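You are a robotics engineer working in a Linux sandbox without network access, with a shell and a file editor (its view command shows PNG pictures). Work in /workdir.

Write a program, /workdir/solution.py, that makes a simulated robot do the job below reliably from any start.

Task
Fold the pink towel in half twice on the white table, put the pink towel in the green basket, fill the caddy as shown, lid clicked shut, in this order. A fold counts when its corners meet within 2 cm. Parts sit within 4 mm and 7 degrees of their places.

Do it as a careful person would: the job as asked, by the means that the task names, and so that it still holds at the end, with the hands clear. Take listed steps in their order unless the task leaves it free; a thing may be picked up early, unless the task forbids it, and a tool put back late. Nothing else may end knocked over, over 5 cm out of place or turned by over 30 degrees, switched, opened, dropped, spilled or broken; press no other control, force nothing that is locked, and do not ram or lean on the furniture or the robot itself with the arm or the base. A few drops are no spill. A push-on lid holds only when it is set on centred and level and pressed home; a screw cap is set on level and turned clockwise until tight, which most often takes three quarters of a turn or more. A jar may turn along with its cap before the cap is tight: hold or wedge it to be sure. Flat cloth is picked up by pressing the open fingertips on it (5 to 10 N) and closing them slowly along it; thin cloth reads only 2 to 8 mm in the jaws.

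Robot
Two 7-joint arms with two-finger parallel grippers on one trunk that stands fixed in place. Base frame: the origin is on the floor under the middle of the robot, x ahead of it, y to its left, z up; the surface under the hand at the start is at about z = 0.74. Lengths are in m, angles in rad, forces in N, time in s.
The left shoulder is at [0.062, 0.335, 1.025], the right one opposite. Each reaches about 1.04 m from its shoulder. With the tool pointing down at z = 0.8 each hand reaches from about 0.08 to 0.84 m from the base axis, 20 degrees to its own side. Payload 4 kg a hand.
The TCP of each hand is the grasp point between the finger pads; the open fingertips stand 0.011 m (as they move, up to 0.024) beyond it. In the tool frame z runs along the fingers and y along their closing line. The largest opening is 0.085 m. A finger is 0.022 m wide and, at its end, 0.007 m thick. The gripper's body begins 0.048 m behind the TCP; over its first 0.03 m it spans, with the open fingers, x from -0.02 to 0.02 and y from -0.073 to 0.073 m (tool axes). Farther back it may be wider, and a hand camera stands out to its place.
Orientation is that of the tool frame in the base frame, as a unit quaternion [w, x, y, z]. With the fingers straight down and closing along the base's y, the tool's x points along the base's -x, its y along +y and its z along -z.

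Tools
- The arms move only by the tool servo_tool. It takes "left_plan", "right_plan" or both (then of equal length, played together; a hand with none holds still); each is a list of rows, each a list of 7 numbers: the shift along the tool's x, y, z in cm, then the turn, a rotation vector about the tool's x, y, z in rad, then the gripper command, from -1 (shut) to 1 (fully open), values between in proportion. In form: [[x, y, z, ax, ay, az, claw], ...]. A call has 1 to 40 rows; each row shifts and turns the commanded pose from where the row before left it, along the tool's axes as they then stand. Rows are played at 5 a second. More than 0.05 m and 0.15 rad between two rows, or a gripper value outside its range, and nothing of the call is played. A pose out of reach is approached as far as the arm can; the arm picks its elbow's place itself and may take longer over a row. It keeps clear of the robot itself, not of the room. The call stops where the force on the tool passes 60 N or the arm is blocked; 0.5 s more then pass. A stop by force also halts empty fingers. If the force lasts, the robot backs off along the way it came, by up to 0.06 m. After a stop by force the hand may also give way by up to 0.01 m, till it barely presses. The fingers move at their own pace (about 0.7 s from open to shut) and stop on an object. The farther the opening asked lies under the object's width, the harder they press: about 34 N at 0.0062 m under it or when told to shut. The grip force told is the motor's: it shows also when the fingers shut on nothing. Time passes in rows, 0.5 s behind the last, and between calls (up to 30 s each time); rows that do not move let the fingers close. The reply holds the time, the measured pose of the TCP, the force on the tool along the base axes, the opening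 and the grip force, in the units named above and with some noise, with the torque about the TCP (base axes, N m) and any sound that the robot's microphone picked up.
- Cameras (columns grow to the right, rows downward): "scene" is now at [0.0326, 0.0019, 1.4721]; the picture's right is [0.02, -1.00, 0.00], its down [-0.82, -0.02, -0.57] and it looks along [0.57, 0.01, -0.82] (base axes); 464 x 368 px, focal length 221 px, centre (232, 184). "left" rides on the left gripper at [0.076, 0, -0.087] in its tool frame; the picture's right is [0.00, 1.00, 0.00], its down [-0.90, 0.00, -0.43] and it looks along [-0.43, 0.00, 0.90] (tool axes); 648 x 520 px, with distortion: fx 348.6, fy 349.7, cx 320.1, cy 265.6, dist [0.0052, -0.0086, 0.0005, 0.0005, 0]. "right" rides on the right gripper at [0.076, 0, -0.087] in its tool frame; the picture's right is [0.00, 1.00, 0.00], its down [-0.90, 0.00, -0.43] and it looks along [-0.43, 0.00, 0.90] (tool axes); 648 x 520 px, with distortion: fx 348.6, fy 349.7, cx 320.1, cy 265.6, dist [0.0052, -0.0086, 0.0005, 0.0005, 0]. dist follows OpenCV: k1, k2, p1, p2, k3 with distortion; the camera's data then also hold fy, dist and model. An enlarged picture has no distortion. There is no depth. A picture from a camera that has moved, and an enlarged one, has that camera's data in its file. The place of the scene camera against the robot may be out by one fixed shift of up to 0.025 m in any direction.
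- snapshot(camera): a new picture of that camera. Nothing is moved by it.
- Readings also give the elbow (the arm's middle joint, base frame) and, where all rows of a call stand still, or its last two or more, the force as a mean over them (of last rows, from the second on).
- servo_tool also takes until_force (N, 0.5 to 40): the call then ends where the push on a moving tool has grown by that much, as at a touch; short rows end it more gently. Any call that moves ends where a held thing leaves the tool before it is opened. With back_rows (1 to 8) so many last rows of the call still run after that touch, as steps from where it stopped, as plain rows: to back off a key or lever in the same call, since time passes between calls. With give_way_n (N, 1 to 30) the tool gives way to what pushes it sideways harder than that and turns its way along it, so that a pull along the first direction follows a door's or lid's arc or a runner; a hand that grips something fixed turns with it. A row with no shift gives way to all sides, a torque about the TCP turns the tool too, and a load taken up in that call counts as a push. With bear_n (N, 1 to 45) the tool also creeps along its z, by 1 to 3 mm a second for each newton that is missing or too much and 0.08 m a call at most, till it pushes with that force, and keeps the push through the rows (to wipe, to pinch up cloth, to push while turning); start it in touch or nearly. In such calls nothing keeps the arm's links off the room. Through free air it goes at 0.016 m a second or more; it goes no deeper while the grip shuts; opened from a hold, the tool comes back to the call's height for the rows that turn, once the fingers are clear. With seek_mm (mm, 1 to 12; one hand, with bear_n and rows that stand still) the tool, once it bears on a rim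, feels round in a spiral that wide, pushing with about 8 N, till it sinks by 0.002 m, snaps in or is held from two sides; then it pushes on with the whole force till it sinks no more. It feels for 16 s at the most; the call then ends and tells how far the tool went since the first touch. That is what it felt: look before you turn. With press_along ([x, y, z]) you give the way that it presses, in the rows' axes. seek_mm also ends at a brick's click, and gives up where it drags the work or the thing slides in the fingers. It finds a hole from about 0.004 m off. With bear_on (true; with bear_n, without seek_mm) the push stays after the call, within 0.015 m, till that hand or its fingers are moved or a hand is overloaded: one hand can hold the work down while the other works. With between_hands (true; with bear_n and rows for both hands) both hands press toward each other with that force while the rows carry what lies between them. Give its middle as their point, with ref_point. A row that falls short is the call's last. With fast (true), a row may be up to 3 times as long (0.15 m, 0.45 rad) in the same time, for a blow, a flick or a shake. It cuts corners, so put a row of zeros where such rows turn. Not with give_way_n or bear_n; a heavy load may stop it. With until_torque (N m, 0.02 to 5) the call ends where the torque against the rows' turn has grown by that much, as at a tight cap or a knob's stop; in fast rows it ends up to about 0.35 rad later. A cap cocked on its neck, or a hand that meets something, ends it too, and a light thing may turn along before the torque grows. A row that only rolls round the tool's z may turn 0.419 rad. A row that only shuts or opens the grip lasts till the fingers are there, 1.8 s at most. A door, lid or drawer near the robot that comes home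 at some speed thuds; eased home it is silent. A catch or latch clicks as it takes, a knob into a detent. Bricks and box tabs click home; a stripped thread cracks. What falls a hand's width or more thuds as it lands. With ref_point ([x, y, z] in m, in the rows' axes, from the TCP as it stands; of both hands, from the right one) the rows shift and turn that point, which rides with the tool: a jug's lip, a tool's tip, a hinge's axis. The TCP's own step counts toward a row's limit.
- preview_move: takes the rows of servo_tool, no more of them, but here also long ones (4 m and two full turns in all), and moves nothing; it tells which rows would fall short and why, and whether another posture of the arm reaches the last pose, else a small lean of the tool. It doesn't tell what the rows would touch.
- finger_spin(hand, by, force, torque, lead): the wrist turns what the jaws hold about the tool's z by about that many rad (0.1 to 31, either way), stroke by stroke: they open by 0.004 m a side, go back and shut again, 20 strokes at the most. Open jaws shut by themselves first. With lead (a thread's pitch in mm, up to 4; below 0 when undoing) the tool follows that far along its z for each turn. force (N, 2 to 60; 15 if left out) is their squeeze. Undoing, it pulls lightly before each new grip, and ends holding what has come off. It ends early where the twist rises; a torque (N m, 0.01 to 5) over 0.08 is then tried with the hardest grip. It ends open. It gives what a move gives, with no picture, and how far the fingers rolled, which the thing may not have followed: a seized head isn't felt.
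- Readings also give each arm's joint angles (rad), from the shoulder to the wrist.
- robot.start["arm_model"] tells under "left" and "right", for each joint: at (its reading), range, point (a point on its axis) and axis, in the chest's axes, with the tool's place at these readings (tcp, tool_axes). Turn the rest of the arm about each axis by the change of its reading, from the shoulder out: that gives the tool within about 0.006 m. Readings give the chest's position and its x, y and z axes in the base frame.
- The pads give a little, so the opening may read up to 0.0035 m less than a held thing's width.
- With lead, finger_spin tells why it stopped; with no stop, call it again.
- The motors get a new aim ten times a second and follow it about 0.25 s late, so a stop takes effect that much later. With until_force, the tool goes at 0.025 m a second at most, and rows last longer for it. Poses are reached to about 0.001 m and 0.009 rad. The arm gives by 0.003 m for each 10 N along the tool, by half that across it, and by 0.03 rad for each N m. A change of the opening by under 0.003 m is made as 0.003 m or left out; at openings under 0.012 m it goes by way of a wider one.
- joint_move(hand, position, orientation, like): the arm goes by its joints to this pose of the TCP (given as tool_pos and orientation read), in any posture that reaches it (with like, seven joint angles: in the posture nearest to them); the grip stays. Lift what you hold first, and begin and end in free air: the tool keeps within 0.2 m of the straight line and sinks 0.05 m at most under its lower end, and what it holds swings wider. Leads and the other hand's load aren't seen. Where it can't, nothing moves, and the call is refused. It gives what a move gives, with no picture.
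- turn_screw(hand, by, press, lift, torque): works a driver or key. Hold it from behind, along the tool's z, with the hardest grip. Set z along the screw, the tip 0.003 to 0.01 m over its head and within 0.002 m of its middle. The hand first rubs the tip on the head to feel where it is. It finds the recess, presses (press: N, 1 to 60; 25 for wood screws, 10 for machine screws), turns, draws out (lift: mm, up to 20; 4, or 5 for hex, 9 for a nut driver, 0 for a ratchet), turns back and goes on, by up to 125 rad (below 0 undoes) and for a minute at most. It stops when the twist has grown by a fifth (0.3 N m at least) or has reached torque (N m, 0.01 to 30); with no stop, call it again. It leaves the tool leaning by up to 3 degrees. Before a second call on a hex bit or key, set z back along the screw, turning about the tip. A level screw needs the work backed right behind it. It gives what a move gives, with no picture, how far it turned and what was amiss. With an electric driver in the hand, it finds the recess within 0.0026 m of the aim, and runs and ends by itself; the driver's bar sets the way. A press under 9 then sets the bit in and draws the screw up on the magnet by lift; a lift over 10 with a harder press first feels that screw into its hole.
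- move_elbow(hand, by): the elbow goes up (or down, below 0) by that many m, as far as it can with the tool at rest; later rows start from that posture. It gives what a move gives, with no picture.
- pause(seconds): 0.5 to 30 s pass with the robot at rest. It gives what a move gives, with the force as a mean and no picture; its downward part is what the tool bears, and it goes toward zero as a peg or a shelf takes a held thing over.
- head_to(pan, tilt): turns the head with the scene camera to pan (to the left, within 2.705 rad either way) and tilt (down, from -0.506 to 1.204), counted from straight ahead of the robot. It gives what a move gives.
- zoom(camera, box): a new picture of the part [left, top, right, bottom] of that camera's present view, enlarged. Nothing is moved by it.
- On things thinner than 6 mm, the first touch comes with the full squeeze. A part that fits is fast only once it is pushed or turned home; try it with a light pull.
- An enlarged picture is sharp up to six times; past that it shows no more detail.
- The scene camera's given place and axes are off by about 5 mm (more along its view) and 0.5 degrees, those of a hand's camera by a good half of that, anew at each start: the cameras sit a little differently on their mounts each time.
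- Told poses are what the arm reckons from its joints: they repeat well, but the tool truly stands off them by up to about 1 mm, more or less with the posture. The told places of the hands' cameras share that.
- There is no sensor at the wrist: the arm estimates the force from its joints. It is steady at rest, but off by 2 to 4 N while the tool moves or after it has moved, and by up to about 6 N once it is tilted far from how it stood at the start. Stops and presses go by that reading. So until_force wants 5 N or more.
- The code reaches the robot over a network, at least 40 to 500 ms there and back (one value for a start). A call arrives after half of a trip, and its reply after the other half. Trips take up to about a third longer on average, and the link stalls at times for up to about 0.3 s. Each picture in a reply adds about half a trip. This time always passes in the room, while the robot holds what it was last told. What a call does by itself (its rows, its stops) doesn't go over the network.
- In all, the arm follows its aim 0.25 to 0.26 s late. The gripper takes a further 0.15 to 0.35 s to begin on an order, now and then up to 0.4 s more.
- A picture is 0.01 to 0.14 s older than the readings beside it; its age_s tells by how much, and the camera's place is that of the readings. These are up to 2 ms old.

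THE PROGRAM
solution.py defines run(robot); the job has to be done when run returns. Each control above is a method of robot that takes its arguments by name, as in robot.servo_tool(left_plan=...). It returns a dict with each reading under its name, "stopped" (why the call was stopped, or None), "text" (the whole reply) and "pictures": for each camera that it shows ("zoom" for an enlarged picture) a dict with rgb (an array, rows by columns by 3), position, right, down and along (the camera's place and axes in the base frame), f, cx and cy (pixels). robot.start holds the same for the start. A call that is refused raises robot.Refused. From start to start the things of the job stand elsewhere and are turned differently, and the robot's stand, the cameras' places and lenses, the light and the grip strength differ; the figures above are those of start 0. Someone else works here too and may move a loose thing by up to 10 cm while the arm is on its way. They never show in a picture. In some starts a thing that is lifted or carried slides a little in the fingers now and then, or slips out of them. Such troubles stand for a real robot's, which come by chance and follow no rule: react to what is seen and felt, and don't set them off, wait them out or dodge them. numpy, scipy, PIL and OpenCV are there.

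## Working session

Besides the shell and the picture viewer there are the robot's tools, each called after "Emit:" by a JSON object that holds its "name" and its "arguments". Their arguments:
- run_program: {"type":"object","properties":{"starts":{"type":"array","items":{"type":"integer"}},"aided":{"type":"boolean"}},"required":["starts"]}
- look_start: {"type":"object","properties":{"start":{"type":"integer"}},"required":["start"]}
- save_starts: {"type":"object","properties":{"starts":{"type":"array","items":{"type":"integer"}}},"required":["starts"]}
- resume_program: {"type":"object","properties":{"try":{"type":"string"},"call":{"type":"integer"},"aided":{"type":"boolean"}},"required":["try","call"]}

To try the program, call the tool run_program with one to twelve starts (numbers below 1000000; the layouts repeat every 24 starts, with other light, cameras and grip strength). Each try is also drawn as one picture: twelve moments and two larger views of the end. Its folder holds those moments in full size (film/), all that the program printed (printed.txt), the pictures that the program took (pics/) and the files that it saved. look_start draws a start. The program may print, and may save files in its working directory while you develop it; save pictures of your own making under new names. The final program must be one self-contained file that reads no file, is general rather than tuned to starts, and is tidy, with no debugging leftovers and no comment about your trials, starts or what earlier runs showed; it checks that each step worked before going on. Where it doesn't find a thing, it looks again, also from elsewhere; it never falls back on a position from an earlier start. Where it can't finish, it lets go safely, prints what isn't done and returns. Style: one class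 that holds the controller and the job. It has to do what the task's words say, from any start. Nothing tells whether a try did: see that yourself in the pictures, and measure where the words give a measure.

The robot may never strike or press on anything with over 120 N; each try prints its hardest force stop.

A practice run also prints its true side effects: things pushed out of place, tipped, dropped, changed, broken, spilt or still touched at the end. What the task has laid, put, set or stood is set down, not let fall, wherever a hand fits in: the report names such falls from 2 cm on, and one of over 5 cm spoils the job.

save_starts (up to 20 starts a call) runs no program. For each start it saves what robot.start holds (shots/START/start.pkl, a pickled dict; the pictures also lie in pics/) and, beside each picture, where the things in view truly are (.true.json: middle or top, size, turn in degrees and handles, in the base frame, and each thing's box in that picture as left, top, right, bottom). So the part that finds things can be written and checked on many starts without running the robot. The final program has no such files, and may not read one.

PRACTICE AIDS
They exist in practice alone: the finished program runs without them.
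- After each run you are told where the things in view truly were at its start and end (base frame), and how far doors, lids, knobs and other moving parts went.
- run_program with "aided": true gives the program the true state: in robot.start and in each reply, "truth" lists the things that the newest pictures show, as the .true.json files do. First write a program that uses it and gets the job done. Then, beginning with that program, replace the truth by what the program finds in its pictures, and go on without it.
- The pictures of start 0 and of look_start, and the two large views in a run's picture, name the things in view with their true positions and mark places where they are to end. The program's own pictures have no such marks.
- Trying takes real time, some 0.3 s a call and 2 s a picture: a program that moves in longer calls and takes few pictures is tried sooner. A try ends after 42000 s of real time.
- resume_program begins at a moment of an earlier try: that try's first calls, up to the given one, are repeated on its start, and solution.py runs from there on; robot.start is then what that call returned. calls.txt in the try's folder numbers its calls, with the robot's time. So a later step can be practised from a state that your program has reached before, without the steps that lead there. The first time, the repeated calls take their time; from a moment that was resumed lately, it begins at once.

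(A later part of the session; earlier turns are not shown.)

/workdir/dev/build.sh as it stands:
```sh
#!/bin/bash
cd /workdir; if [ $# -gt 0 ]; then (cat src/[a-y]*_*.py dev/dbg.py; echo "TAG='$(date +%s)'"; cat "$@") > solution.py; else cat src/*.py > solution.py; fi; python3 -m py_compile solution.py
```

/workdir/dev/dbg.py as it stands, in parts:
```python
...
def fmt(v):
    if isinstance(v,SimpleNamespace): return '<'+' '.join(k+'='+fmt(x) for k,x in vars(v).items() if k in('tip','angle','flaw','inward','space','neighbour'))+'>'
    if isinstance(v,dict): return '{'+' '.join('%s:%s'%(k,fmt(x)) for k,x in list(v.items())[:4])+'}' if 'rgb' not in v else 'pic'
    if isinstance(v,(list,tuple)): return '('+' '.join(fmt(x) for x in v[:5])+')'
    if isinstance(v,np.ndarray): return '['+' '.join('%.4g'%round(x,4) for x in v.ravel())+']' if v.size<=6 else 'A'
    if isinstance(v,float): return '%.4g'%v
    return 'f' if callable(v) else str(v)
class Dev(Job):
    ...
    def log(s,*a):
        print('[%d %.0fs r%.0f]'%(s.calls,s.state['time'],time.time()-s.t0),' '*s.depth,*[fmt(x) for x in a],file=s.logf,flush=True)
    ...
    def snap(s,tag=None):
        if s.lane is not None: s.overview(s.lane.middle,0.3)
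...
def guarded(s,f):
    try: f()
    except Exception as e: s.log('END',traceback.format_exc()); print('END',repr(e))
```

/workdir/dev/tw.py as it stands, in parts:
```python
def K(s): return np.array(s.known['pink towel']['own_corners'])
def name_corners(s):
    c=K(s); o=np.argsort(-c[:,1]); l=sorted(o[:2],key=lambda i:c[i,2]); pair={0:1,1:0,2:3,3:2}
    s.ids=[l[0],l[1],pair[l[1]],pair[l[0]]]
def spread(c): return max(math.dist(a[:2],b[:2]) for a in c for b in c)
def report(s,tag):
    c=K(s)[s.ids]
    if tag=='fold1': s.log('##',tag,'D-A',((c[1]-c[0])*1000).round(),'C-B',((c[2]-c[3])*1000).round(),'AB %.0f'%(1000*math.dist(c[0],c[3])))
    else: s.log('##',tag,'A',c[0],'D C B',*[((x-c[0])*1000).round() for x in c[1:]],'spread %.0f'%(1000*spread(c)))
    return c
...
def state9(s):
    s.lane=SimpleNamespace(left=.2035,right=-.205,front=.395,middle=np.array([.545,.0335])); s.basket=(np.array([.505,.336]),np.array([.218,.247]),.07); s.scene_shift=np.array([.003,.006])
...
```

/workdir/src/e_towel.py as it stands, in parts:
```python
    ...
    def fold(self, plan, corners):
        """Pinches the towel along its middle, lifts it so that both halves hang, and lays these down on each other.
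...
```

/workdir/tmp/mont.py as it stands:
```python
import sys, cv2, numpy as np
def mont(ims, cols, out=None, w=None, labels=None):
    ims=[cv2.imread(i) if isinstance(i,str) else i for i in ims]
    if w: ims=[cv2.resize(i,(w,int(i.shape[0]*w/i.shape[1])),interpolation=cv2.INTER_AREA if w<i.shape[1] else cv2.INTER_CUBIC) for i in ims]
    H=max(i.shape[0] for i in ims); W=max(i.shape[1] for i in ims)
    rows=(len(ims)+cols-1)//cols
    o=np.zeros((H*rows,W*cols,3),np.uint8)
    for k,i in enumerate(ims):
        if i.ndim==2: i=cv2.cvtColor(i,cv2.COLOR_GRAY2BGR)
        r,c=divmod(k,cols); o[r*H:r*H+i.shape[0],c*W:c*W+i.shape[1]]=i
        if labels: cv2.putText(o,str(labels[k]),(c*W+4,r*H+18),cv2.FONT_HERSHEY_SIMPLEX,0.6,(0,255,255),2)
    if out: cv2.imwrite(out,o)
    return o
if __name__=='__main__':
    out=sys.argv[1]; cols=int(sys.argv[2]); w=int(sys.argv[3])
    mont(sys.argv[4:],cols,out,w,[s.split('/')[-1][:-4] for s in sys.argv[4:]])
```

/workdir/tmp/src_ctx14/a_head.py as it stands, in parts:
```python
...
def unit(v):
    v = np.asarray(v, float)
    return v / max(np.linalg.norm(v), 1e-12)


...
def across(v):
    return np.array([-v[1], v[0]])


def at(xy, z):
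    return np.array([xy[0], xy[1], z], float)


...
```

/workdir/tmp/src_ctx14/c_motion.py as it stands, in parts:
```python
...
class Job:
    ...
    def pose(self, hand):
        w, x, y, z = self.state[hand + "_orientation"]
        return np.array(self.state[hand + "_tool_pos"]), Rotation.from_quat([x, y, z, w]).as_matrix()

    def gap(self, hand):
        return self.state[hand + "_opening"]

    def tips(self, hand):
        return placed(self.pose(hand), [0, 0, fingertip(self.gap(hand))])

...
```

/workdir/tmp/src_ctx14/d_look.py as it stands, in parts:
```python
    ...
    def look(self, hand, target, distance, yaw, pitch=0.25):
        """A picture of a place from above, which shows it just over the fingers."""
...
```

Emit:
{"name": "resume_program", "arguments": {"try": "066_start21", "call": 100, "aided": true}}

```text
start 21: the program ran to its end; ended at 369 s after 43 calls; force stops 0; side effects: hand towel is still touched; picture: runs/068_start21/film.png
truly, at the start (base frame, m): pink towel middle [0.563, -0.029, 0.757], its own corners [[0.592, -0.018, 0.743], [0.5, 0.065, 0.744], [0.497, -0.156, 0.743], [0.674, -0.138, 0.745]], 43% lying open; white table top [0.78, -0.31, 0.74], turned -90.0 degrees; green basket top [0.527, 0.315, 0.744], turned -82.0 degrees; wash caddy middle [0.687, 0.014, 0.758], turned 101.0 degrees; blue soap dish middle [0.465, -0.299, 0.754], turned -89.0 degrees; yellow soap middle [0.466, -0.412, 0.757], turned -89.0 degrees; red tooth mug middle [0.679, -0.319, 0.788], turned 158.0 degrees; toothpaste tube middle [0.52, -0.183, 0.802], turned 123.0 degrees; wooden comb middle [0.614, -0.412, 0.819], turned -89.0 degrees; orange toothbrush middle [0.668, -0.427, 0.833], turned -89.0 degrees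; soap dish lid middle [0.578, -0.326, 0.755], turned 76.0 degrees; green basket middle [0.527, 0.315, 0.76], turned -82.0 degrees; grey toiletries tray middle [0.56, -0.353, 0.762], turned -89.0 degrees
truly, at the end (base frame, m): pink towel middle [0.574, -0.137, 0.816], its own corners [[0.655, -0.199, 0.815], [0.635, -0.165, 0.781], [0.645, -0.189, 0.778], [0.642, -0.194, 0.786]], 16% lying open; white table top [0.78, -0.31, 0.74], turned -90.0 degrees; green basket top [0.527, 0.315, 0.744], turned -82.0 degrees; wash caddy middle [0.487, -0.687, 0.758], turned -90.0 degrees; blue soap dish middle [0.465, -0.299, 0.754], turned -89.0 degrees; yellow soap middle [0.466, -0.412, 0.757], turned -89.0 degrees; red tooth mug middle [0.679, -0.319, 0.788], turned 158.0 degrees; toothpaste tube middle [0.633, -0.613, 0.802], turned 90.0 degrees; wooden comb middle [0.614, -0.412, 0.819], turned -89.0 degrees; orange toothbrush middle [0.668, -0.427, 0.833], turned -89.0 degrees; soap dish lid middle [0.578, -0.326, 0.755], turned 76.0 degrees; grey toiletries tray middle [0.56, -0.353, 0.762], turned -89.0 degrees; wash caddy leaflet middle [0.937, -0.035, 0.873], turned -105.0 degrees; green basket middle [0.527, 0.315, 0.76], turned -82.0 degrees
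END RuntimeError('the towel could not be carried: stopped in row 12 (left hand): the arm was blocked; the commanded pose is now the measured one')
```

```bash
cd /workdir; cut -c1-260 runs/068_start21/log.txt | grep -v TOWEL
```

```text
[8 264s r59]  rectangle ([0.3918 0.112] [0.3893 -0.146] [0.7273 -0.1492] [0.7297 0.1088]) sides [0.338 0.258 0.338 0.258]
[8 264s r59]  ## flat [0.402 0.118 0.749] [0.728 0.108 0.743] [0.726 -0.151 0.749] [0.391 -0.125 0.747]
[8 264s r59]  ## rect seen-true [-10 -6] [2 1] [1 2] [-2 -21] sides [338 258 338 258]
[15 292s r193]   gather (0.0048 0.0071) ([0.5619 0.0652 0.7434] [0.5601 -0.1033 0.7433])
[15 292s r193]  take_corners gaps (0.0048 0.0071) bite (0 0) shift [-0.0141 0.0079]
[16 295s r250]  carry (0.0044 0.0063) ([0.5593 0.0663 0.9288] [0.5566 -0.1034 0.9291])
[17 295s r255]  ## hang gap 0.0044 lean 0.01 A [-4 48 -152] D-A [9 -8 -2] C-B [16 -11 2] B-A [-4 -253 0]
[18 302s r366]  carry (0.004 0.004) ([0.7258 0.0645 0.9289] [0.7258 -0.1037 0.9286])
[20 304s r398]  ## leant gap 0.004 lean 1.55 A [4 49 -151] D-A [11 -8 6] C-B [17 -9 9] B-A [-2 -254 -3]
[21 309s r481]  carry (0.004 0.004) ([0.4974 0.0644 0.7543] [0.4953 -0.1053 0.7554])
[22 309s r486]  ## down gap 0.004 lean 0.71 A [150 49 -11] D-A [5 -8 4] C-B [0 -9 12] B-A [1 -255 0]
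[33 344s r614]  rectangle ([0.4785 0.1116] [0.4761 -0.1484] [0.6511 -0.15] [0.6534 0.11]) sides [0.175 0.26 0.175 0.26]
[33 344s r614]  ## fold1 D-A [5 -8 4] C-B [0 -9 12] AB 255
[33 344s r614]  ## rect seen-true [6 -3] [1 5] [3 1] [3 -8] sides [175 260 175 260]
[39 361s r741]   gather (0.0111) ([0.6156 -0.0213 0.7467])
[39 361s r741]  take_corners gaps (0.0111) bite (0) shift [-0.0141 0.0079]
[40 364s r787]  carry (0.0084) ([0.6126 -0.0179 0.875])
[41 364s r792]  ## hang gap 0.0084 lean 0.02 A [48 22 -109] D-A [-12 4 14] C-B [11 -17 10] B-A [3 -15 3]
[42 367s r841]   > servo_tool the left upper arm leant on something, up to 18 N | stopped in row 12 (left hand): the arm was blocked; the commanded pose is now the measured one
[43 369s r863]  !! carry RuntimeError('the towel could not be carried: stopped in row 12 (left hand): the arm was blocked; the commanded pose is now the measured one')
[43 369s r863]  END Traceback (most recent call last):
  File "solution.py", line 1762, in guarded
    try: f()
         ~^^
  File "solution.py", line 1844, in go
    for plan in FOLDS: corners=s.fold(plan,corners)
                               ~~~~~~^^^^^^^^^^^^^^
  File "solution.py", line 1227, in fold
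    self.lay_down(plan)
    ~~~~~~~~~~~~~^^^^^^
  File "solution.py", line 1836, in lay2
    try: lay(plan)
         ~~~^^^^^^
  File "solution.py", line 1253, in lay_down
    self.carry(path[:1], 0.02)
    ~~~~~~~~~~^^^^^^^^^^^^^^^^
  File "solution.py", line 1735, in wrapped
    try: r=f(s,*a,**k)
           ~^^^^^^^^^^
  File "solution.py", line 960, in carry
    raise RuntimeError(f"the towel could not be carried: {stop}")
RuntimeError: the towel could not be carried: stopped in row 12 (left hand): the arm was blocked; the commanded pose is now the measured one
```

View /workdir/runs/068_start21/film.png

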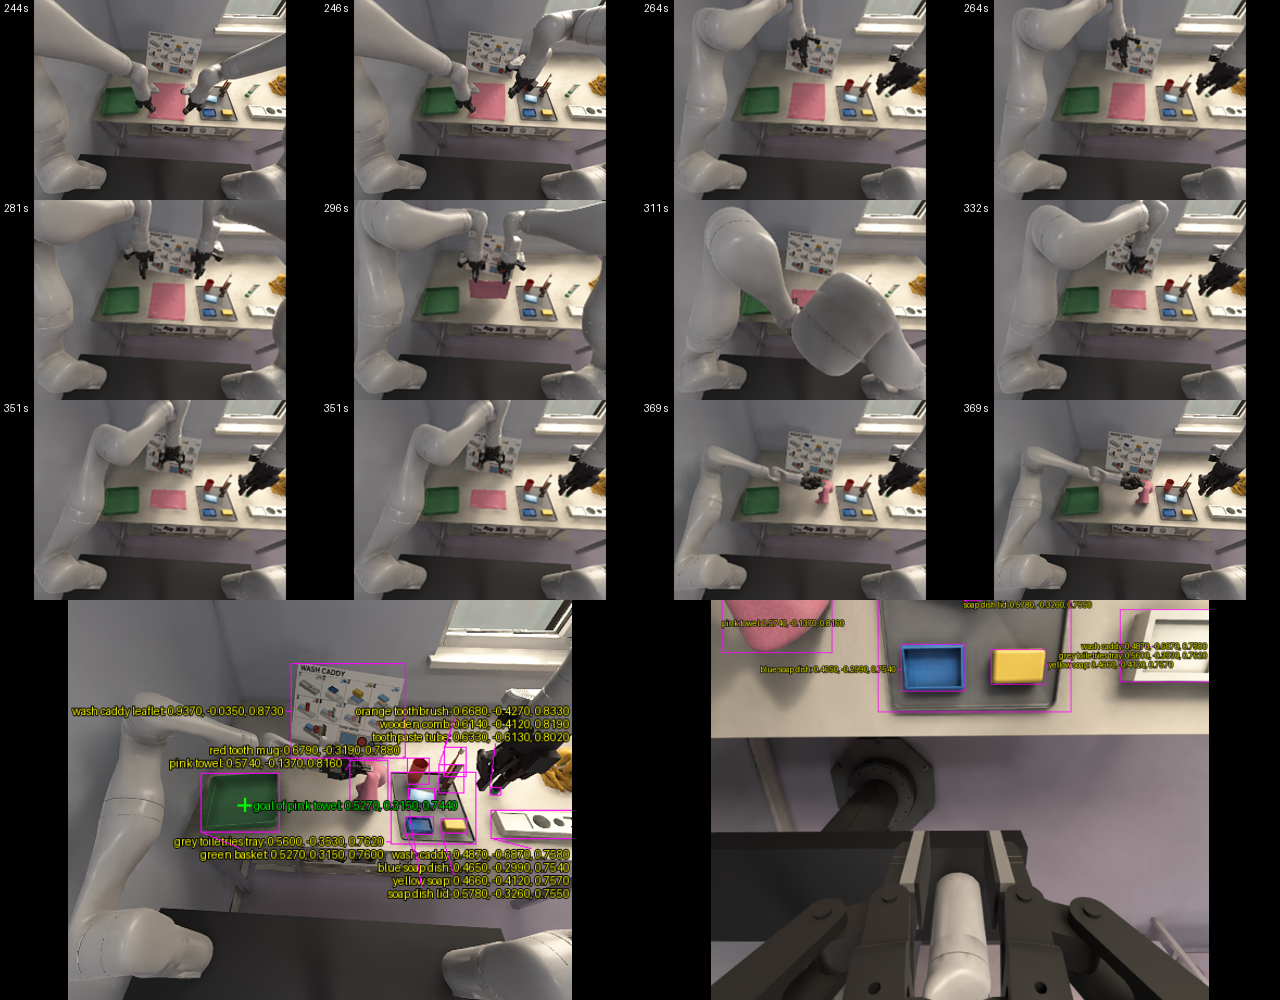

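```bash
cd /workdir; cat > tmp/f3.py <<'E'
import re,glob,sys,numpy as np
for f in sorted(glob.glob('runs/%s_start*/log.txt'%sys.argv[1])):
    L=open(f).read().split('\n')
    for i,l in enumerate(L):
        if '## flat' in l:
            tw=[x for x in L[:i] if 'TOWEL' in x][-1]
            c=np.array([[float(v) for v in m.split()] for m in re.findall(r'\[([-\d. e]+)\]',tw.split('TOWEL')[1])])
            o=np.argsort(c[:,0]); a=max(o[:2],key=lambda i:c[i,1])
            nxt=next((x for x in L[i+1:] if '## fold1' in x or '## flat' in x),'')
            print(f[5:17],'A idx',a,L[i+1].split('##')[-1][:70] if '## rect' in L[i+1] else '-',nxt.split('##')[-1] if 'fold1' in nxt else '')
E
python3 tmp/f3.py 066; python3 tmp/f3.py 060; python3 tmp/mont.py tmp/a.png 2 648 runs/068_start21/my/0{06,08}_rect*.png $(ls runs/068_start21/my/*rectangle.png | tail -2)
```

```text
066_start0/l A idx 2 - 
066_start0/l A idx 0 - 
066_start0/l A idx 0 - 
066_start12/ A idx 2  rect seen-true [5 -0] [4 0] [3 -4] [-0 -10] sides [331 253 341 261]  fold1 D-A [7 -5 3] C-B [10 -4 7] AB 257
066_start12/ A idx 0 - 
066_start12/ A idx 2 - 
066_start21/ A idx 2  rect seen-true [5 -3] [1 -2] [1 0] [5 -9] sides [322 249 332 257]  fold1 D-A [10 -5 1] C-B [12 -6 9] AB 254
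066_start21/ A idx 2  rect seen-true [-1 -4] [1 1] [1 2] [3 -5] sides [330 252 333 256]  fold1 D-A [13 -6 0] C-B [9 -4 12] AB 258
066_start23/ A idx 2  rect seen-true [3 -1] [7 -1] [6 -4] [4 -8] sides [334 251 337 260]  fold1 D-A [8 -6 -1] C-B [2 -7 12] AB 255
066_start3/l A idx 0 - 
066_start3/l A idx 2  rect seen-true [5 -9] [-0 -2] [3 -3] [4 -9] sides [319 245 333 257]  fold1 D-A [12 -4 0] C-B [17 3 0] AB 259
066_start3/l A idx 0  rect seen-true [6 -5] [2 4] [-0 2] [5 -5] sides [322 245 332 258]  fold1 D-A [9 -6 17] C-B [6 -11 5] AB 250
066_start5/l A idx 2 - 
066_start5/l A idx 0  rect seen-true [3 -11] [1 -5] [1 -1] [9 -11] sides [321 246 330 255]  fold1 D-A [12 -4 1] C-B [6 -7 6] AB 254
066_start8/l A idx 2  rect seen-true [5 -6] [2 0] [5 -4] [1 -5] sides [323 248 339 262]  fold1 D-A [6 1 11] C-B [10 -1 10] AB 256
060_start0/l A idx 1  rect seen-true [-0 -3] [7 -10] [2 -13] [-0 -0] sides [319 245 331 256  fold1 D-A [-8 4 5] C-B [-7 10 9] AB 258
```

View /workdir/tmp/a.png

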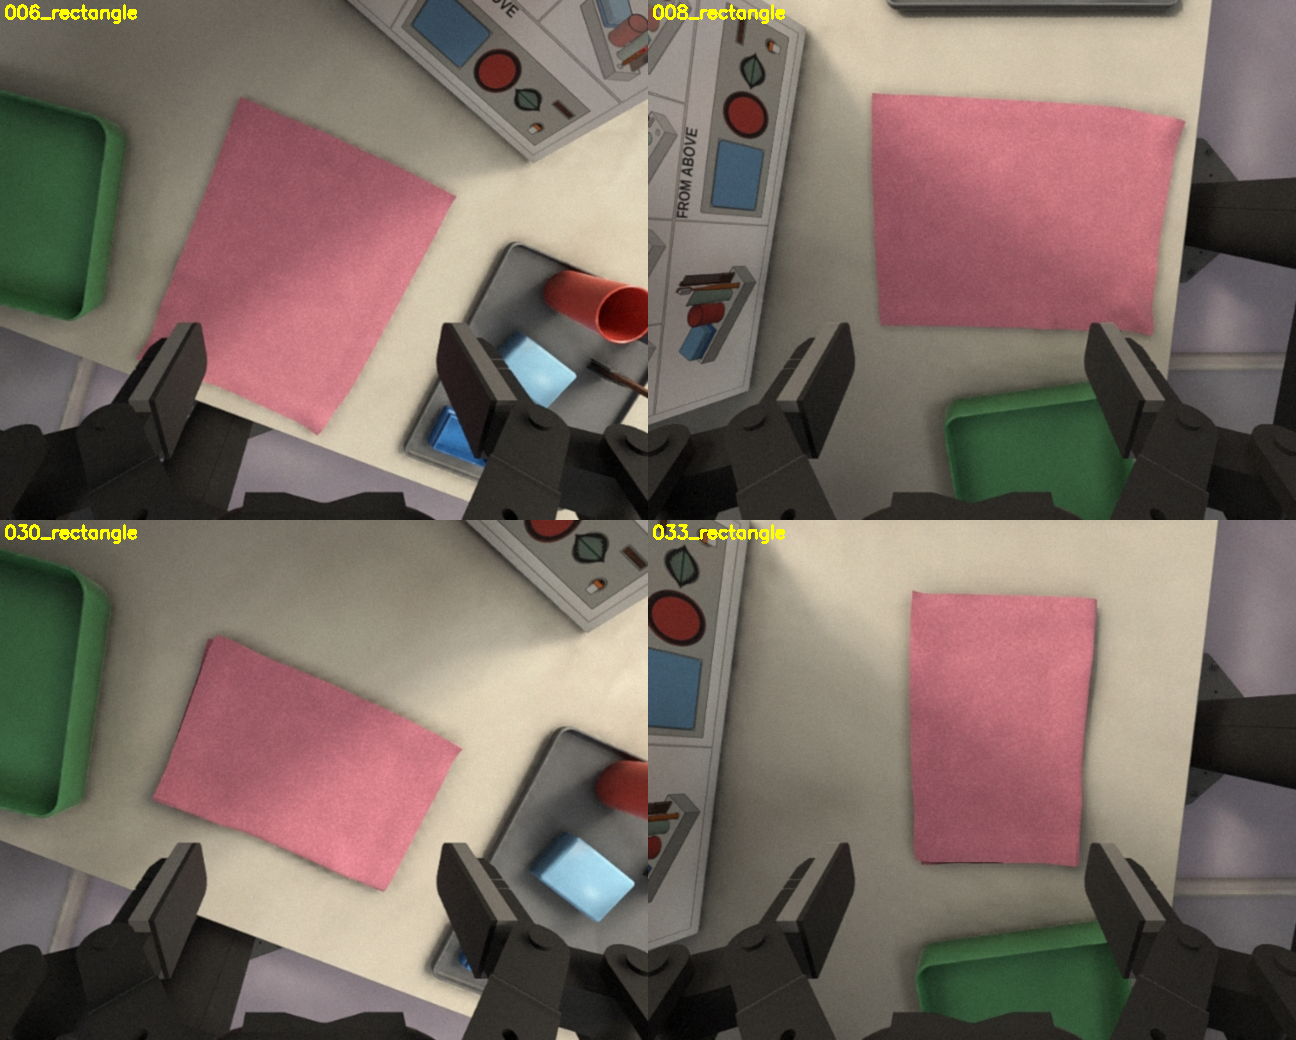

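```bash
cd /workdir; cut -c1-220 runs/055_start9/log.txt; ls runs/055_start9/my; cat dev/dr.py | head -60
```

```text
[2 225s r3]  TOWEL [0.468 -0.102 0.755] [0.454 0.141 0.751] [0.454 0.147 0.743] [0.475 -0.111 0.743] open 0.5 top 0.77 SPREAD 0.2589
[2 225s r3]  ## fold1 D-A [0 -6 8] C-B [-7 9 12] AB 259
[3 225s r4]   TOWEL [0.468 -0.102 0.755] [0.454 0.141 0.751] [0.454 0.147 0.743] [0.475 -0.111 0.743] open 0.5 top 0.77 SPREAD 0.2589
[3 225s r4]  folded_shape ([0.6306 0.1585] [0.6314 -0.1027] [0.4524 0.1483] [0.4734 -0.113])
[8 239s r106]   gather (0.0095) ([0.5495 0.0208 0.7463])
[8 239s r106]  take_corners gaps (0.0095) bite (0) shift [0.003 0.006]
[9 239s r112]  TOWEL [0.47 -0.077 0.759] [0.456 0.11 0.751] [0.456 0.116 0.743] [0.473 -0.087 0.743] open 0.39 top 0.782 SPREAD 0.2037
[9 239s r112]  ## pinched [-94 95 -3] [-94 89 5] [-80 -98 13] [-77 -108 -3]
[10 241s r129]  carry (0.0095) ([0.5434 0.0245 0.7912])
[11 241s r132]  TOWEL [0.456 -0.056 0.747] [0.447 0.092 0.748] [0.449 0.096 0.743] [0.465 -0.065 0.743] open 0.32 top 0.821 SPREAD 0.1618
[11 241s r132]  ## low [-94 72 -48] [-96 68 -43] [-87 -80 -44] [-78 -89 -48]
[12 243s r157]  carry (0.0095) ([0.5467 0.0231 0.8898])
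[13 243s r160]  TOWEL [0.459 -0.007 0.805] [0.463 0.042 0.796] [0.462 0.029 0.788] [0.467 0.02 0.786] open 0.11 top 0.917 SPREAD 0.04916
[13 243s r160]  ## hang [-85 6 -102] [-84 19 -94] [-88 -30 -85] [-80 -3 -104]
[14 246s r192]  carry (0.0095) ([0.547 0.0214 0.811])
[15 246s r195]  TOWEL [0.461 -0.049 0.75] [0.466 -0.014 0.743] [0.462 -0.038 0.743] [0.468 -0.053 0.743] open 0.18 top 0.836 SPREAD 0.03905
[15 246s r195]  ## half [-85 -59 -68] [-81 -35 -68] [-86 -70 -61] [-79 -74 -68]
[17 250s r240]   > move_elbow left hand out of reach, approached as far as the arm can: row 1
[17 250s r240]  carry (0.0095) ([0.5422 0.103 0.755])
[18 250s r244]  TOWEL [0.462 0.001 0.764] [0.459 0.029 0.743] [0.455 0.005 0.743] [0.464 -0.006 0.746] open 0.25 top 0.782 SPREAD 0.03536
[18 250s r244]  ## down [-87 -98 -12] [-83 -74 -12] [-80 -102 9] [-78 -109 -9]
[18 250s r244]  let_go left
[23 259s r303]  TOWEL [0.461 -0.002 0.762] [0.459 0.027 0.743] [0.455 0.003 0.743] [0.463 -0.008 0.746] open 0.27 top 0.771 SPREAD 0.03523
[23 259s r303]  ## fold2 A [0.455 0.003 0.743] D C B [4 24 0] [6 -5 19] [8 -11 3] spread 35
002_go.pkl
002_go.png
003_folded_shape.pkl
003_folded_shape.png
009_shot.pkl
009_shot.png
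011_shot.pkl
011_shot.png
013_shot.pkl
013_shot.png
015_shot.pkl
015_shot.png
018_shot.pkl
018_shot.png
023_go.pkl
023_go.png
def state0(s):
    s.lane=SimpleNamespace(left=.1814,right=-.1678,front=.3682,middle=np.array([.5182,-.0052])); s.basket=(np.array([.4766,.3131]),np.array([.2167,.2461]),-.083); s.scene_shift=np.array([-0.021,0.002])
    s.bite={h:0.016 for h in HANDS}
def shot(s,tag,h='left'):
    s.overview(s.tips(h)[:2],0.22); c=K(s)[s.ids]-s.tips(h); s.log('##',tag,*[(x*1000).round() for x in c])
def drape(s,mid,drag,yaw,L,edge,to,lean,apart=0.0,w=0.06,show=True):
    """mid: pinch; drag: heading of the closing line; yaw: camera; edge: where the open edge ends; to: final heading"""
    hands=HANDS if apart else ('left',)
    g=SimpleNamespace(**{**ACROSS,'bite':0.0,'width':w,'leans':{'left':0.0,'right':0.0},'gaps':(0.002,0.03)})
    s.facing={h:0.0 for h in HANDS}
    Y={h:(drag+SIDE[h]*math.pi/2 if apart else yaw) for h in hands}
    s.take_corners({h:SimpleNamespace(tip=mid+SIDE[h]*apart*across(way(drag)),inward=way(Y[h])) for h in hands},g,look=False)
    if show: shot(s,'pinched')
    def P(p,z,d,ln=0.0): return {h:s.reaching(h,at(p+SIDE[h]*apart*across(way(d)),z),Y[h]+d-drag,-ln*way(d)) for h in hands}
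    s.carry([P(mid,0.80,drag),P(mid,0.79+L,drag)],0.02)
    if show: shot(s,'hang')
    s.carry([P(edge-0.06*way(to),0.78+L,to),P(edge-0.05*way(to),0.755+L,to),P(edge+0.2*L*way(to),0.74+0.7*L,to,lean/2)],0.02)
    if show: shot(s,'half')
    s.carry([P(edge+0.8*L*way(to),0.74+0.25*L,to,lean),P(edge+L*way(to),0.755,to,lean)],0.015)
    if show: shot(s,'down')
    s.let_go(*hands,width=0.04); s.park(*HANDS)
def transfer(s,mid,along,w=0.075):
    g=SimpleNamespace(**{**ACROSS,'bite':0.0,'width':w,'ceiling':0.79,'leans':{'left':0.0},'gaps':(0.002,0.04)})
    s.facing['left']=0.0
    s.take_corners({'left':SimpleNamespace(tip=mid,inward=way(along))},g,look=False); z=s.tips('left')[2]
    shot(s,'pinched'); b,_,yaw=s.basket
    P=lambda p,z,a:{'left':s.reaching('left',at(p,z),a)}
    s.carry([P(mid,0.88,along)],0.02); shot(s,'hang')
    s.carry([P(b,0.88,yaw),P(b,0.81,yaw)],0.03); s.carry([P(b,z+0.006,yaw)],0.01); shot(s,'down')
    s.let_go('left',width=w+0.005); s.park('left'); s.shift('left',[0,-0.2,0]); s.overview(b,0.15); framed(s,'basket',yaw)
def run(robot):
    s=Dev(robot); state0(s)
    def go():
        m=(s.tips("left") + s.tips("right"))[:2] / 2
        s.carry([s.edge_poses(m+[0.025,0],0.80,s.span())])
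        path=[{h:(*w[:2],o) for h,w in s.edge_poses(m+[d,0],z,s.span()+e).items()} for d,z,e,o in ((0.026,0.8,0,0.014),(0.027,0.8,0,0.018),(0.075,0.79,0.01,0.025),(0.085,0.80,0.02,0.045),(0.07,0.88,0.04,0.045))]
        s.follow({h:[p[h] for p in path] for h in HANDS},step=0.012)
        s.park(*HANDS); s.overview(s.lane.middle+[0.04,0],0.25); c=K(s); s.log('## flat',*c)
        o=np.argsort(c[:,0]); l=max(o[:2],key=lambda i:c[i,1]); s.ids=[l,3-l,3-(l^1),l^1]
        c=c[s.ids][:,:2]; d=heading(c[0]-c[3])-math.pi/2; mid=(c[0]+c[3])/2+0.163*way(d)
        drape(s,mid,d,d-math.pi/2,0.148,s.in_lane(0.07),0.0,0.0,APART,w=0.045)
        s.overview(s.lane.middle,0.2); name_corners(s); report(s,'fold1')
        c=K(s)[s.ids][:,:2]; d=heading(c[0]-c[3]); mid=c.mean(0)+0.084*way(d-math.pi/2)-0.005*way(d)
        drape(s,mid,d,d-math.pi/2,0.098,s.in_lane(0.15,-0.06),math.pi/2,0.4,show=False)
        s.overview(s.lane.middle,0.17); report(s,'fold2')
        transfer(s,K(s)[:,:2].mean(0)+[0.084,0.062],0.0)
    guarded(s,go)
APART=0.085
```

```bash
cd /workdir; sed -n 195,287p tmp/src_ctx12/e_towel.py; grep -n "FOLD_\|FLAP\|THROW\|FOLDED" tmp/src_ctx12/b2_things.py; grep -h "## fold1" runs/046*/log.txt runs/05[0-3]*/log.txt | cut -c1-100; grep -n "GRABS = " -A12 tmp/src_ctx12/b2_things.py
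```

```text
        corner, self.stack = self.stack, None
        if self.holds("left"):
            self.hang_aside(self.in_lane(0.12))
        elif corner is not None:
            self.lift_by(corner, GRABS["top"], corner.tip + 0.1 * corner.inward, look=False)
        else:
            self.lift_towel()

    def spread_out(self, opposite):
        """From the towel hanging by one corner, by way of a triangle, to the towel lying open."""
        self.facing["right"] = 0.0
        self.take_corners({"right": opposite}, GRABS["single"])
        span = np.linalg.norm(TOWEL) - sum(self.bite.values()) - 0.004
        self.carry([self.edge_poses(self.in_lane(ahead, span / 2 - 0.15), z, share * span, splay=math.pi / 2)
                    for ahead, z, share in ((0.11, 0.88, 0.82), (0.08, 0.99, 0.9), (-0.01, 0.975, 1), (0.01, 0.94, 1),
                                            (0.24, 0.8, 1), (0.26, 0.79, 1))])
        hand, corner = self.upper_corner()
        self.let_go(hand)
        self.facing[hand] = 0.0
        self.take_corners({hand: corner}, GRABS["single"])
        self.hang_and_lay()
        self.carry([self.edge_poses((self.tips("left") + self.tips("right"))[:2] / 2 + [0.015, 0], 0.79, self.span())])
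        self.let_go(*HANDS)

    def upper_corner(self):
        """The free corner of the triangle's upper flap, and the hand at the end of its long edge."""
        found = []
        for corner, hand in itertools.product(self.see_towel()[1], HANDS):
            edge = self.tips(hand)[:2] - corner.tip
            lengths = [np.linalg.norm(self.tips(end)[:2] - corner.tip) + self.bite[end] for end in (hand, OTHER[hand])]
            if np.abs(lengths - TOWEL + 0.015).sum() < 0.07:
                found.append((crease(self.view, corner.tip + 0.35 * edge, corner.tip + 0.65 * edge), hand, corner))
        if not found:
            raise RuntimeError("the towel did not open into a triangle")
        return max(found, key=lambda candidate: candidate[0])[1:]

    def span(self):
        """How far apart the hands are when a short edge is straight between them."""
        return TOWEL[1] - 0.72 * sum(self.bite.values()) - 0.008

    def hang_and_lay(self):
        """Lifts the towel by the short edge between the hands and lays it down till it lies flat and free."""
        aside = 0.0
        for _ in range(3):
            left, right = (self.tips(hand)[:2] for hand in HANDS)
            middle, inward = (left + right) / 2, heading(left - right) - math.pi / 2
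            start = min(np.linalg.norm(left - right), self.span())
            self.carry([self.edge_poses(middle + 0.02 * way(inward), 0.83, start, inward),
                        self.edge_poses((middle + self.in_lane(0.15)) / 2, 0.96, start, inward / 2)]
                       + [self.edge_poses(self.in_lane(ahead, aside), z, self.span())
                          for ahead, z in ((0.12, 1.11), (-0.03, 1.11), (-0.02, 1.07), (0.285, 0.835))])
            left, right = self.near_corners()
            if left is not None and (left.tip[0] + right.tip[0]) / 2 < self.in_lane(0.085)[0]:
                spare = self.lane.left - LANE_MARGINS[0] - left.tip[1], right.tip[1] - self.lane.right - LANE_MARGINS[1]
                if min(spare) > 0:
                    return
                aside += np.clip((spare[0] - spare[1]) / 2, min(spare) - 0.015, 0.015 - min(spare))
        raise RuntimeError("the towel does not come to lie flat and free")

    def near_corners(self, inward=0.0, length=TOWEL[1], z=CLOTH_Z):
        """The left and the right corner of an edge from which the cloth runs towards the heading inward, if it lies flat."""
        corners = self.see_towel(z)[1]
        left, right = (min((corner for corner in corners if abs(corner.angle - math.pi / 2) < 0.35
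                            and corner.inward @ way(inward - SIDE[hand] * math.pi / 4) > 0.8),
                           key=lambda corner: corner.tip @ way(inward), default=None) for hand in HANDS)
        if left is None or right is None or abs(math.dist(left.tip, right.tip) - length) > 0.02:
            return None, None
        return left, right

    def first_fold(self):
        """Lifts the open towel by its near corners, lays it down again and folds these onto the other two.

        The upper layer goes a little to the left, since it will be the inner one of the second fold and stick out.
        """
        def near_edge():
            corners = self.near_corners()
            if corners[0] is None:
                raise RuntimeError("the towel's near edge does not lie flat")
            return dict(zip(HANDS, corners))

        self.rise(*HANDS)
        corners = near_edge()
        self.facing = {hand: 0.0 for hand in HANDS}
        self.take_corners(corners, GRABS["single"])
        self.hang_and_lay()
        for path in (((0.16, 0.85, 0.3), (0.08, 0.816, 0.6)), ((FOLD_INSET + 0.02, 0.785, 0.9), (FOLD_INSET, 0.768, 1))):
            left, right = (corner.tip for corner in near_edge().values())
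            inward, middle = heading(left - right) - math.pi / 2, (left + right) / 2 + FOLD_SKEW * unit(left - right)
            self.carry([self.edge_poses(middle + ahead * way(inward), z, self.span() - slack * FOLD_SLACK, inward)
                        for ahead, z, slack in path], 0.025)
        self.let_go("right", "left")

    def folded_shape(self, size, z):
113:FOLD_INSET = 0.015
114:FOLD_SKEW = 0.01
115:FOLD_SLACK = 0.014
116:FOLDED_LENGTH = 0.168
117:THROW_YAW = 1.13
118:FLAP_INSET = (0.009, 0.015)
120:FLAP_LEAD = 0.008
[128 304s r1635]  ## fold1 D-A [6 18 2] C-B [-17 33 8] AB 259
[226 556s r3315]  ## fold1 D-A [-5 -17 8] C-B [4 5 20] AB 258
[135 298s r1606]  ## fold1 D-A [-24 -9 16] C-B [-7 4 24] AB 257
[308 717s r4390]  ## fold1 D-A [-2 -3 28] C-B [-7 16 11] AB 259
[114 277s r1439]  ## fold1 D-A [-1 1 8] C-B [6 11 15] AB 258
[226 498s r2937]  ## fold1 D-A [-1 -3 6] C-B [-8 14 10] AB 259
[251 672s r4163]  ## fold1 D-A [2 9 35] C-B [-12 31 -1] AB 256
[171 390s r2031]  ## fold1 D-A [2 3 15] C-B [-1 17 9] AB 258
[295 669s r3618]  ## fold1 D-A [1 4 7] C-B [-1 18 10] AB 258
[156 344s r1804]  ## fold1 D-A [3 9 5] C-B [-7 20 5] AB 260
[306 687s r3937]  ## fold1 D-A [18 5 34] C-B [-5 27 5] AB 258
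[2 225s r2]  ## fold1 D-A [0 -6 8] C-B [-7 9 12] AB 259
[7 296s r92]  ## fold1 D-A [1 3 34] C-B [0 18 31] AB 259
[9 298s r117]  ## fold1 D-A [2 1 35] C-B [-1 21 22] AB 260
[11 300s r137]  ## fold1 D-A [4 0 36] C-B [-7 21 11] AB 260
[13 302s r151]  ## fold1 D-A [3 8 4] C-B [-7 21 11] AB 260
[15 304s r156]  ## fold1 D-A [3 8 4] C-B [-7 21 11] AB 260
[20 312s r178]  ## fold1 D-A [3 8 4] C-B [-7 21 11] AB 260
[7 296s r123]  ## fold1 D-A [2 3 34] C-B [0 18 31] AB 259
[10 299s r171]  ## fold1 D-A [-4 0 5] C-B [-1 17 31] AB 260
[16 309s r211]  ## fold1 D-A [-4 0 5] C-B [1 14 15] AB 260
[7 296s r117]  ## fold1 D-A [3 4 29] C-B [1 9 26] AB 259
[9 300s r170]  ## fold1 D-A [3 7 28] C-B [-8 27 6] AB 260
[11 302s r191]  ## fold1 D-A [8 0 32] C-B [-8 27 8] AB 259
[13 304s r212]  ## fold1 D-A [6 1 30] C-B [-8 27 8] AB 259
[15 306s r232]  ## fold1 D-A [6 12 9] C-B [-10 26 9] AB 260
[20 314s r254]  ## fold1 D-A [6 12 9] C-B [-10 26 9] AB 260
103:GRABS = {name: SimpleNamespace(**{**ACROSS, **values}) for name, values in {
104-    "first": {"bite": 0.02, "width": 0.045, "depth": 0.7405, "leans": {"left": 0.0}},
105-    "top": {"bite": 0.04, "width": 0.036, "depth": 0.744, "force": 6, "ceiling": 0.82, "ease": 0.002,
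106-            "gaps": (0.0013, 0.0062), "leans": {"left": 0.0}},
107-    "single": {"bite": 0.016, "width": 0.058},
108-    "double": {"bite": 0.021, "width": 0.07, "level": 0.747, "gaps": (0.0052, 0.03), "leans": {"left": 0.0, "right": 0.3}},
109-    "flap": {"bite": 0.022, "width": 0.07, "gaps": (0.0052, 0.03), "leans": {"left": 0.1, "right": 0.2}},
110-    "stack": {"bite": 0.028, "width": 0.084, "level": 0.752}}.items()}
111-LANE_MARGINS = (0.042, 0.022)
112-HELD_GAP = 0.0013
113-FOLD_INSET = 0.015
114-FOLD_SKEW = 0.01
115-FOLD_SLACK = 0.014
```

```bash
cd /workdir; cat >> dev/tw.py <<'E'
def pairs(s,tag,snap=True):
    if snap: s.snap()
    c=K(s)[s.ids]; A,D,C,B=c; d=lambda p,q:'%s=%.0f'%(fmt(((p-q)*1000).round()),1000*math.dist(p[:2],q[:2]))
    s.log('##',tag,'gap',s.gap('left'),'A',((A-s.tips('left'))*1000).round(),'A-D',d(A,D),'B-C',d(B,C),'B-A',d(B,A),'C-D',d(C,D),'spread %.0f'%(1000*spread(c)))
def reach(s,tag):
    s.snap(); c=K(s)[s.ids]; p=s.tips('left')-0.025*s.pose('left')[1][:,2]; r=np.linalg.norm(c-p,axis=1)*1000
    s.log('##',tag,'gap',s.gap('left'),'ADCB',*[(x*1000).round() for x in c-s.tips('left')],'A-D %.0f B-C %.0f C-D %.0f'%(r[0]-r[1],r[3]-r[2],r[2]-r[1]))
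def top_view(s,yaw=-math.pi/2):
    s.look('left',at(K(s)[:,:2].mean(0)*0.5+0.5*np.array(s.known['pink towel']['centre'][:2]),0.755),0.26,yaw)
E
cat > dev/t5.py <<'E'
def run(robot):
    s=Dev(robot); state9(s); s.snap(); name_corners(s); report(s,'fold1')
    plan=SimpleNamespace(meeting=((0,),(1,)),hands={'left':(ASIDE,math.pi/2)},grab='two layers',lead=0.0,hanging=0.105,drag=-math.pi,leans=(1.55,1.55,1.5,1.3,1.0,0.8),end=(0.1,0.0),
        shape=SimpleNamespace(size=np.array([0.125,0.17]),level=0.754,slack=0.4))
    lay=s.lay_down
    def lay2(plan):
        reach(s,'hang'); lay(plan); pairs(s,'down')
    s.lay_down=lay2
    def go():
        c=K(s)[s.ids][:,:2]; l,r=(c[0]+c[1])/2,(c[2]+c[3])/2; u=-across(unit(l-r))*0.165
        corners=np.array([l,r,r+u,l+u]); s.log('corners',*corners)
        try: s.fold(plan,corners)
        finally: pairs(s,'fold2',False)
    guarded(s,go)
ASIDE=-0.01
E
dev/build.sh dev/tw.py dev/t5.py && echo ok
```

```text
ok
```

Emit:
{"name": "resume_program", "arguments": {"try": "026_start9", "call": 92, "aided": true}}

```text
start 9: the program ran to its end; ended at 291 s after 24 calls; force stops 0; side effects: none; picture: runs/069_start9/film.png
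truly, at the start (base frame, m): pink towel middle [0.523, -0.013, 0.76], its own corners [[0.555, -0.006, 0.743], [0.455, 0.068, 0.746], [0.465, -0.153, 0.743], [0.629, -0.038, 0.806]], 37% lying open; white table top [0.78, -0.31, 0.74], turned -90.0 degrees; green basket top [0.505, 0.333, 0.744], turned -86.0 degrees; wash caddy middle [0.641, -0.076, 0.758], turned -145.0 degrees; blue soap dish middle [0.481, -0.28, 0.754], turned -103.0 degrees; yellow soap middle [0.456, -0.39, 0.757], turned -103.0 degrees; red tooth mug middle [0.676, -0.297, 0.788], turned -130.0 degrees; toothpaste tube middle [0.674, -0.391, 0.806], turned -39.0 degrees; wooden comb middle [0.6, -0.425, 0.819], turned -103.0 degrees; orange toothbrush middle [0.649, -0.452, 0.833], turned -103.0 degrees; soap dish lid middle [0.578, -0.294, 0.755], turned 168.0 degrees; grey toiletries tray middle [0.561, -0.355, 0.762], turned -103.0 degrees; green basket middle [0.505, 0.333, 0.76], turned -86.0 degrees
truly, at the end (base frame, m): pink towel middle [0.539, 0.048, 0.753], its own corners [[0.578, 0.127, 0.743], [0.57, 0.133, 0.761], [0.583, 0.144, 0.75], [0.587, 0.133, 0.747]], 27% lying open; white table top [0.78, -0.31, 0.74], turned -90.0 degrees; green basket top [0.505, 0.333, 0.744], turned -86.0 degrees; wash caddy middle [0.466, -0.698, 0.758], turned -90.0 degrees; blue soap dish middle [0.481, -0.28, 0.754], turned -103.0 degrees; yellow soap middle [0.456, -0.39, 0.757], turned -103.0 degrees; red tooth mug middle [0.676, -0.297, 0.788], turned -130.0 degrees; toothpaste tube middle [0.674, -0.391, 0.806], turned -39.0 degrees; wooden comb middle [0.6, -0.425, 0.819], turned -103.0 degrees; orange toothbrush middle [0.649, -0.452, 0.833], turned -103.0 degrees; soap dish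 lid middle [0.578, -0.294, 0.755], turned 168.0 degrees; green basket middle [0.505, 0.333, 0.76], turned -86.0 degrees; wash caddy leaflet middle [0.92, -0.036, 0.873], turned -88.0 degrees; grey toiletries tray middle [0.561, -0.355, 0.762], turned -103.0 degrees
```

```bash
cd /workdir; cut -c1-260 runs/069_start9/log.txt | grep -v TOWEL; python3 tmp/mont.py tmp/a.png 2 648 runs/069_start9/my/001*.png runs/069_start9/my/002*.png $(ls runs/069_start9/my/*rectangle.png | tail -2)
```

```text
[2 225s r4]  ## fold1 D-A [0 -6 8] C-B [-7 9 12] AB 259
[2 225s r4]  corners [0.454 0.144] [0.4715 -0.1065] [0.6361 -0.095] [0.6186 0.1555]
[8 241s r242]   gather (0.0092) ([0.5353 0.0226 0.7458])
[8 241s r242]  take_corners gaps (0.0092) bite (0) shift [0.003 0.006]
[9 244s r316]  carry (0.0092) ([0.5329 0.0242 0.8752])
[10 244s r322]  ## hang gap 0.0092 ADCB [-83 10 -96] [-79 20 -84] [-86 -17 -83] [-82 4 -95] A-D 11 B-C 6 C-D 3
[11 250s r461]  carry (0.0088) ([0.6497 0.0439 0.8718])
[13 255s r569]  carry (0.0083) ([0.4957 0.0447 0.7554])
[14 255s r574]  ## down gap 0.0083 A [91 97 -4] A-D [13 11 -10]=17 B-C [11 6 5]=13 B-A [6 -11 -3]=13 C-D [8 -6 -18]=10 spread 19
[24 290s r753]  rectangle ([0.4614 0.117] [0.5016 -0.0482] [0.6231 -0.0186] [0.5829 0.1466]) sides [0.125 0.17 0.125 0.17]
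[24 290s r753]  ## fold2 gap 0.0852 A [18 60 -169] A-D [13 11 -11]=17 B-C [9 6 4]=11 B-A [4 -11 -3]=12 C-D [8 -6 -18]=10 spread 18[ WARN:0@0.006] global loadsave.cpp:275 findDecoder imread_('runs/069_start9/my/001*.png'): can't open/read file: check file path/integrity
Traceback (most recent call last):
  File "/workdir/tmp/mont.py", line 16, in <module>
    mont(sys.argv[4:],cols,out,w,[s.split('/')[-1][:-4] for s in sys.argv[4:]])
    ~~~~^^^^^^^^^^^^^^^^^^^^^^^^^^^^^^^^^^^^^^^^^^^^^^^^^^^^^^^^^^^^^^^^^^^^^^^
  File "/workdir/tmp/mont.py", line 4, in mont
    if w: ims=[cv2.resize(i,(w,int(i.shape[0]*w/i.shape[1])),interpolation=cv2.INTER_AREA if w<i.shape[1] else cv2.INTER_CUBIC) for i in ims]
                                   ^^^^^^^
AttributeError: 'NoneType' object has no attribute 'shape'
```

View /workdir/tmp/a.png

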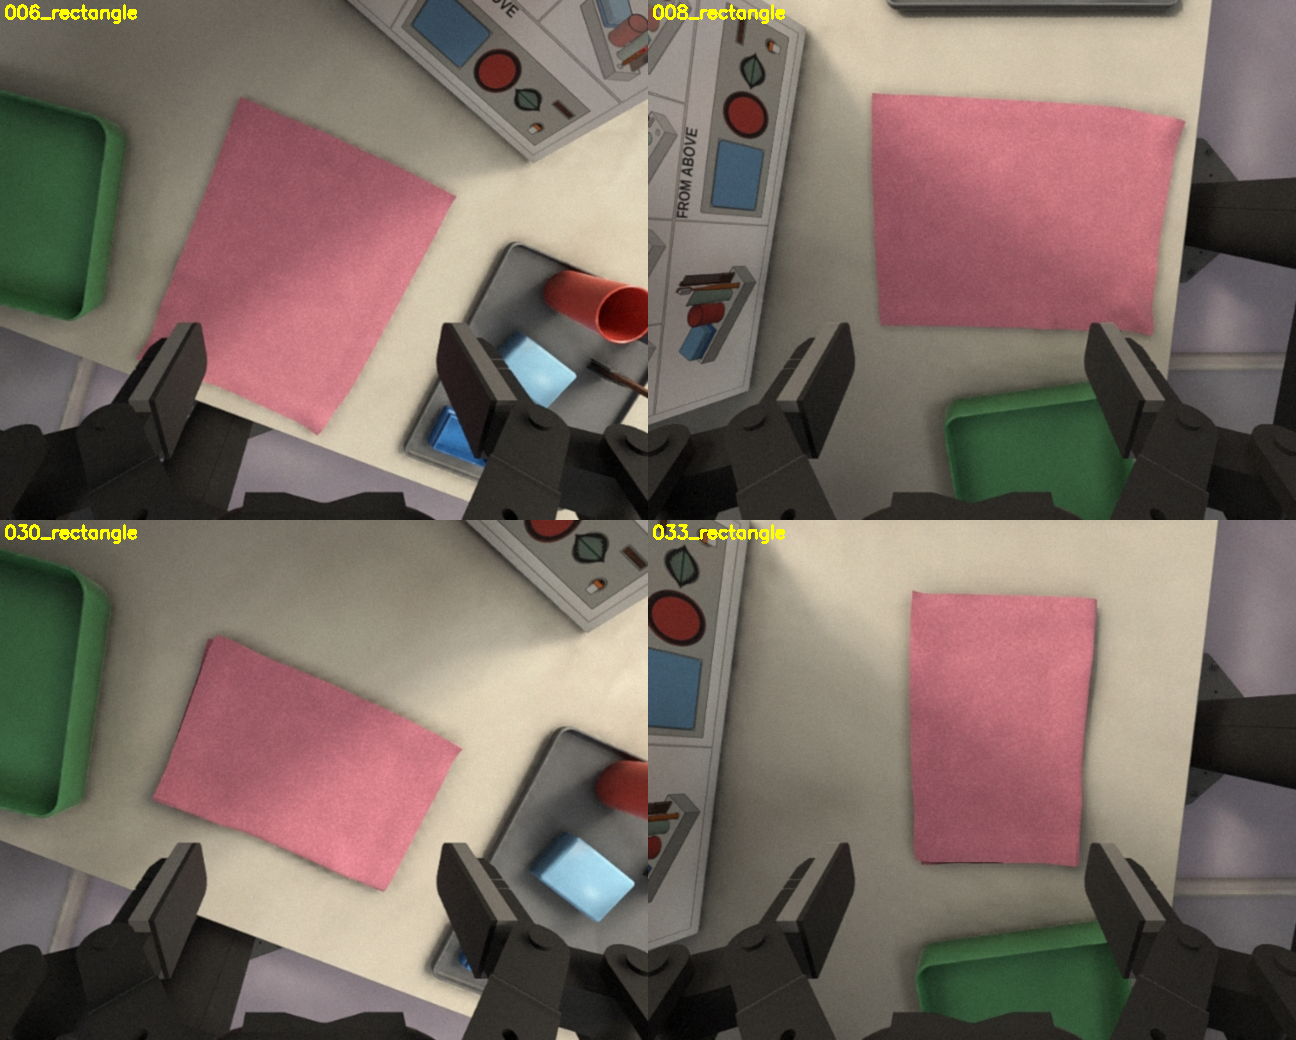

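```bash
cd /workdir
python3 tmp/mont.py tmp/a.png 2 648 runs/069_start9/my/002*.png runs/069_start9/my/010*.png $(ls runs/069_start9/my/*rectangle.png | tail -2)
```

```text
(no output)
```

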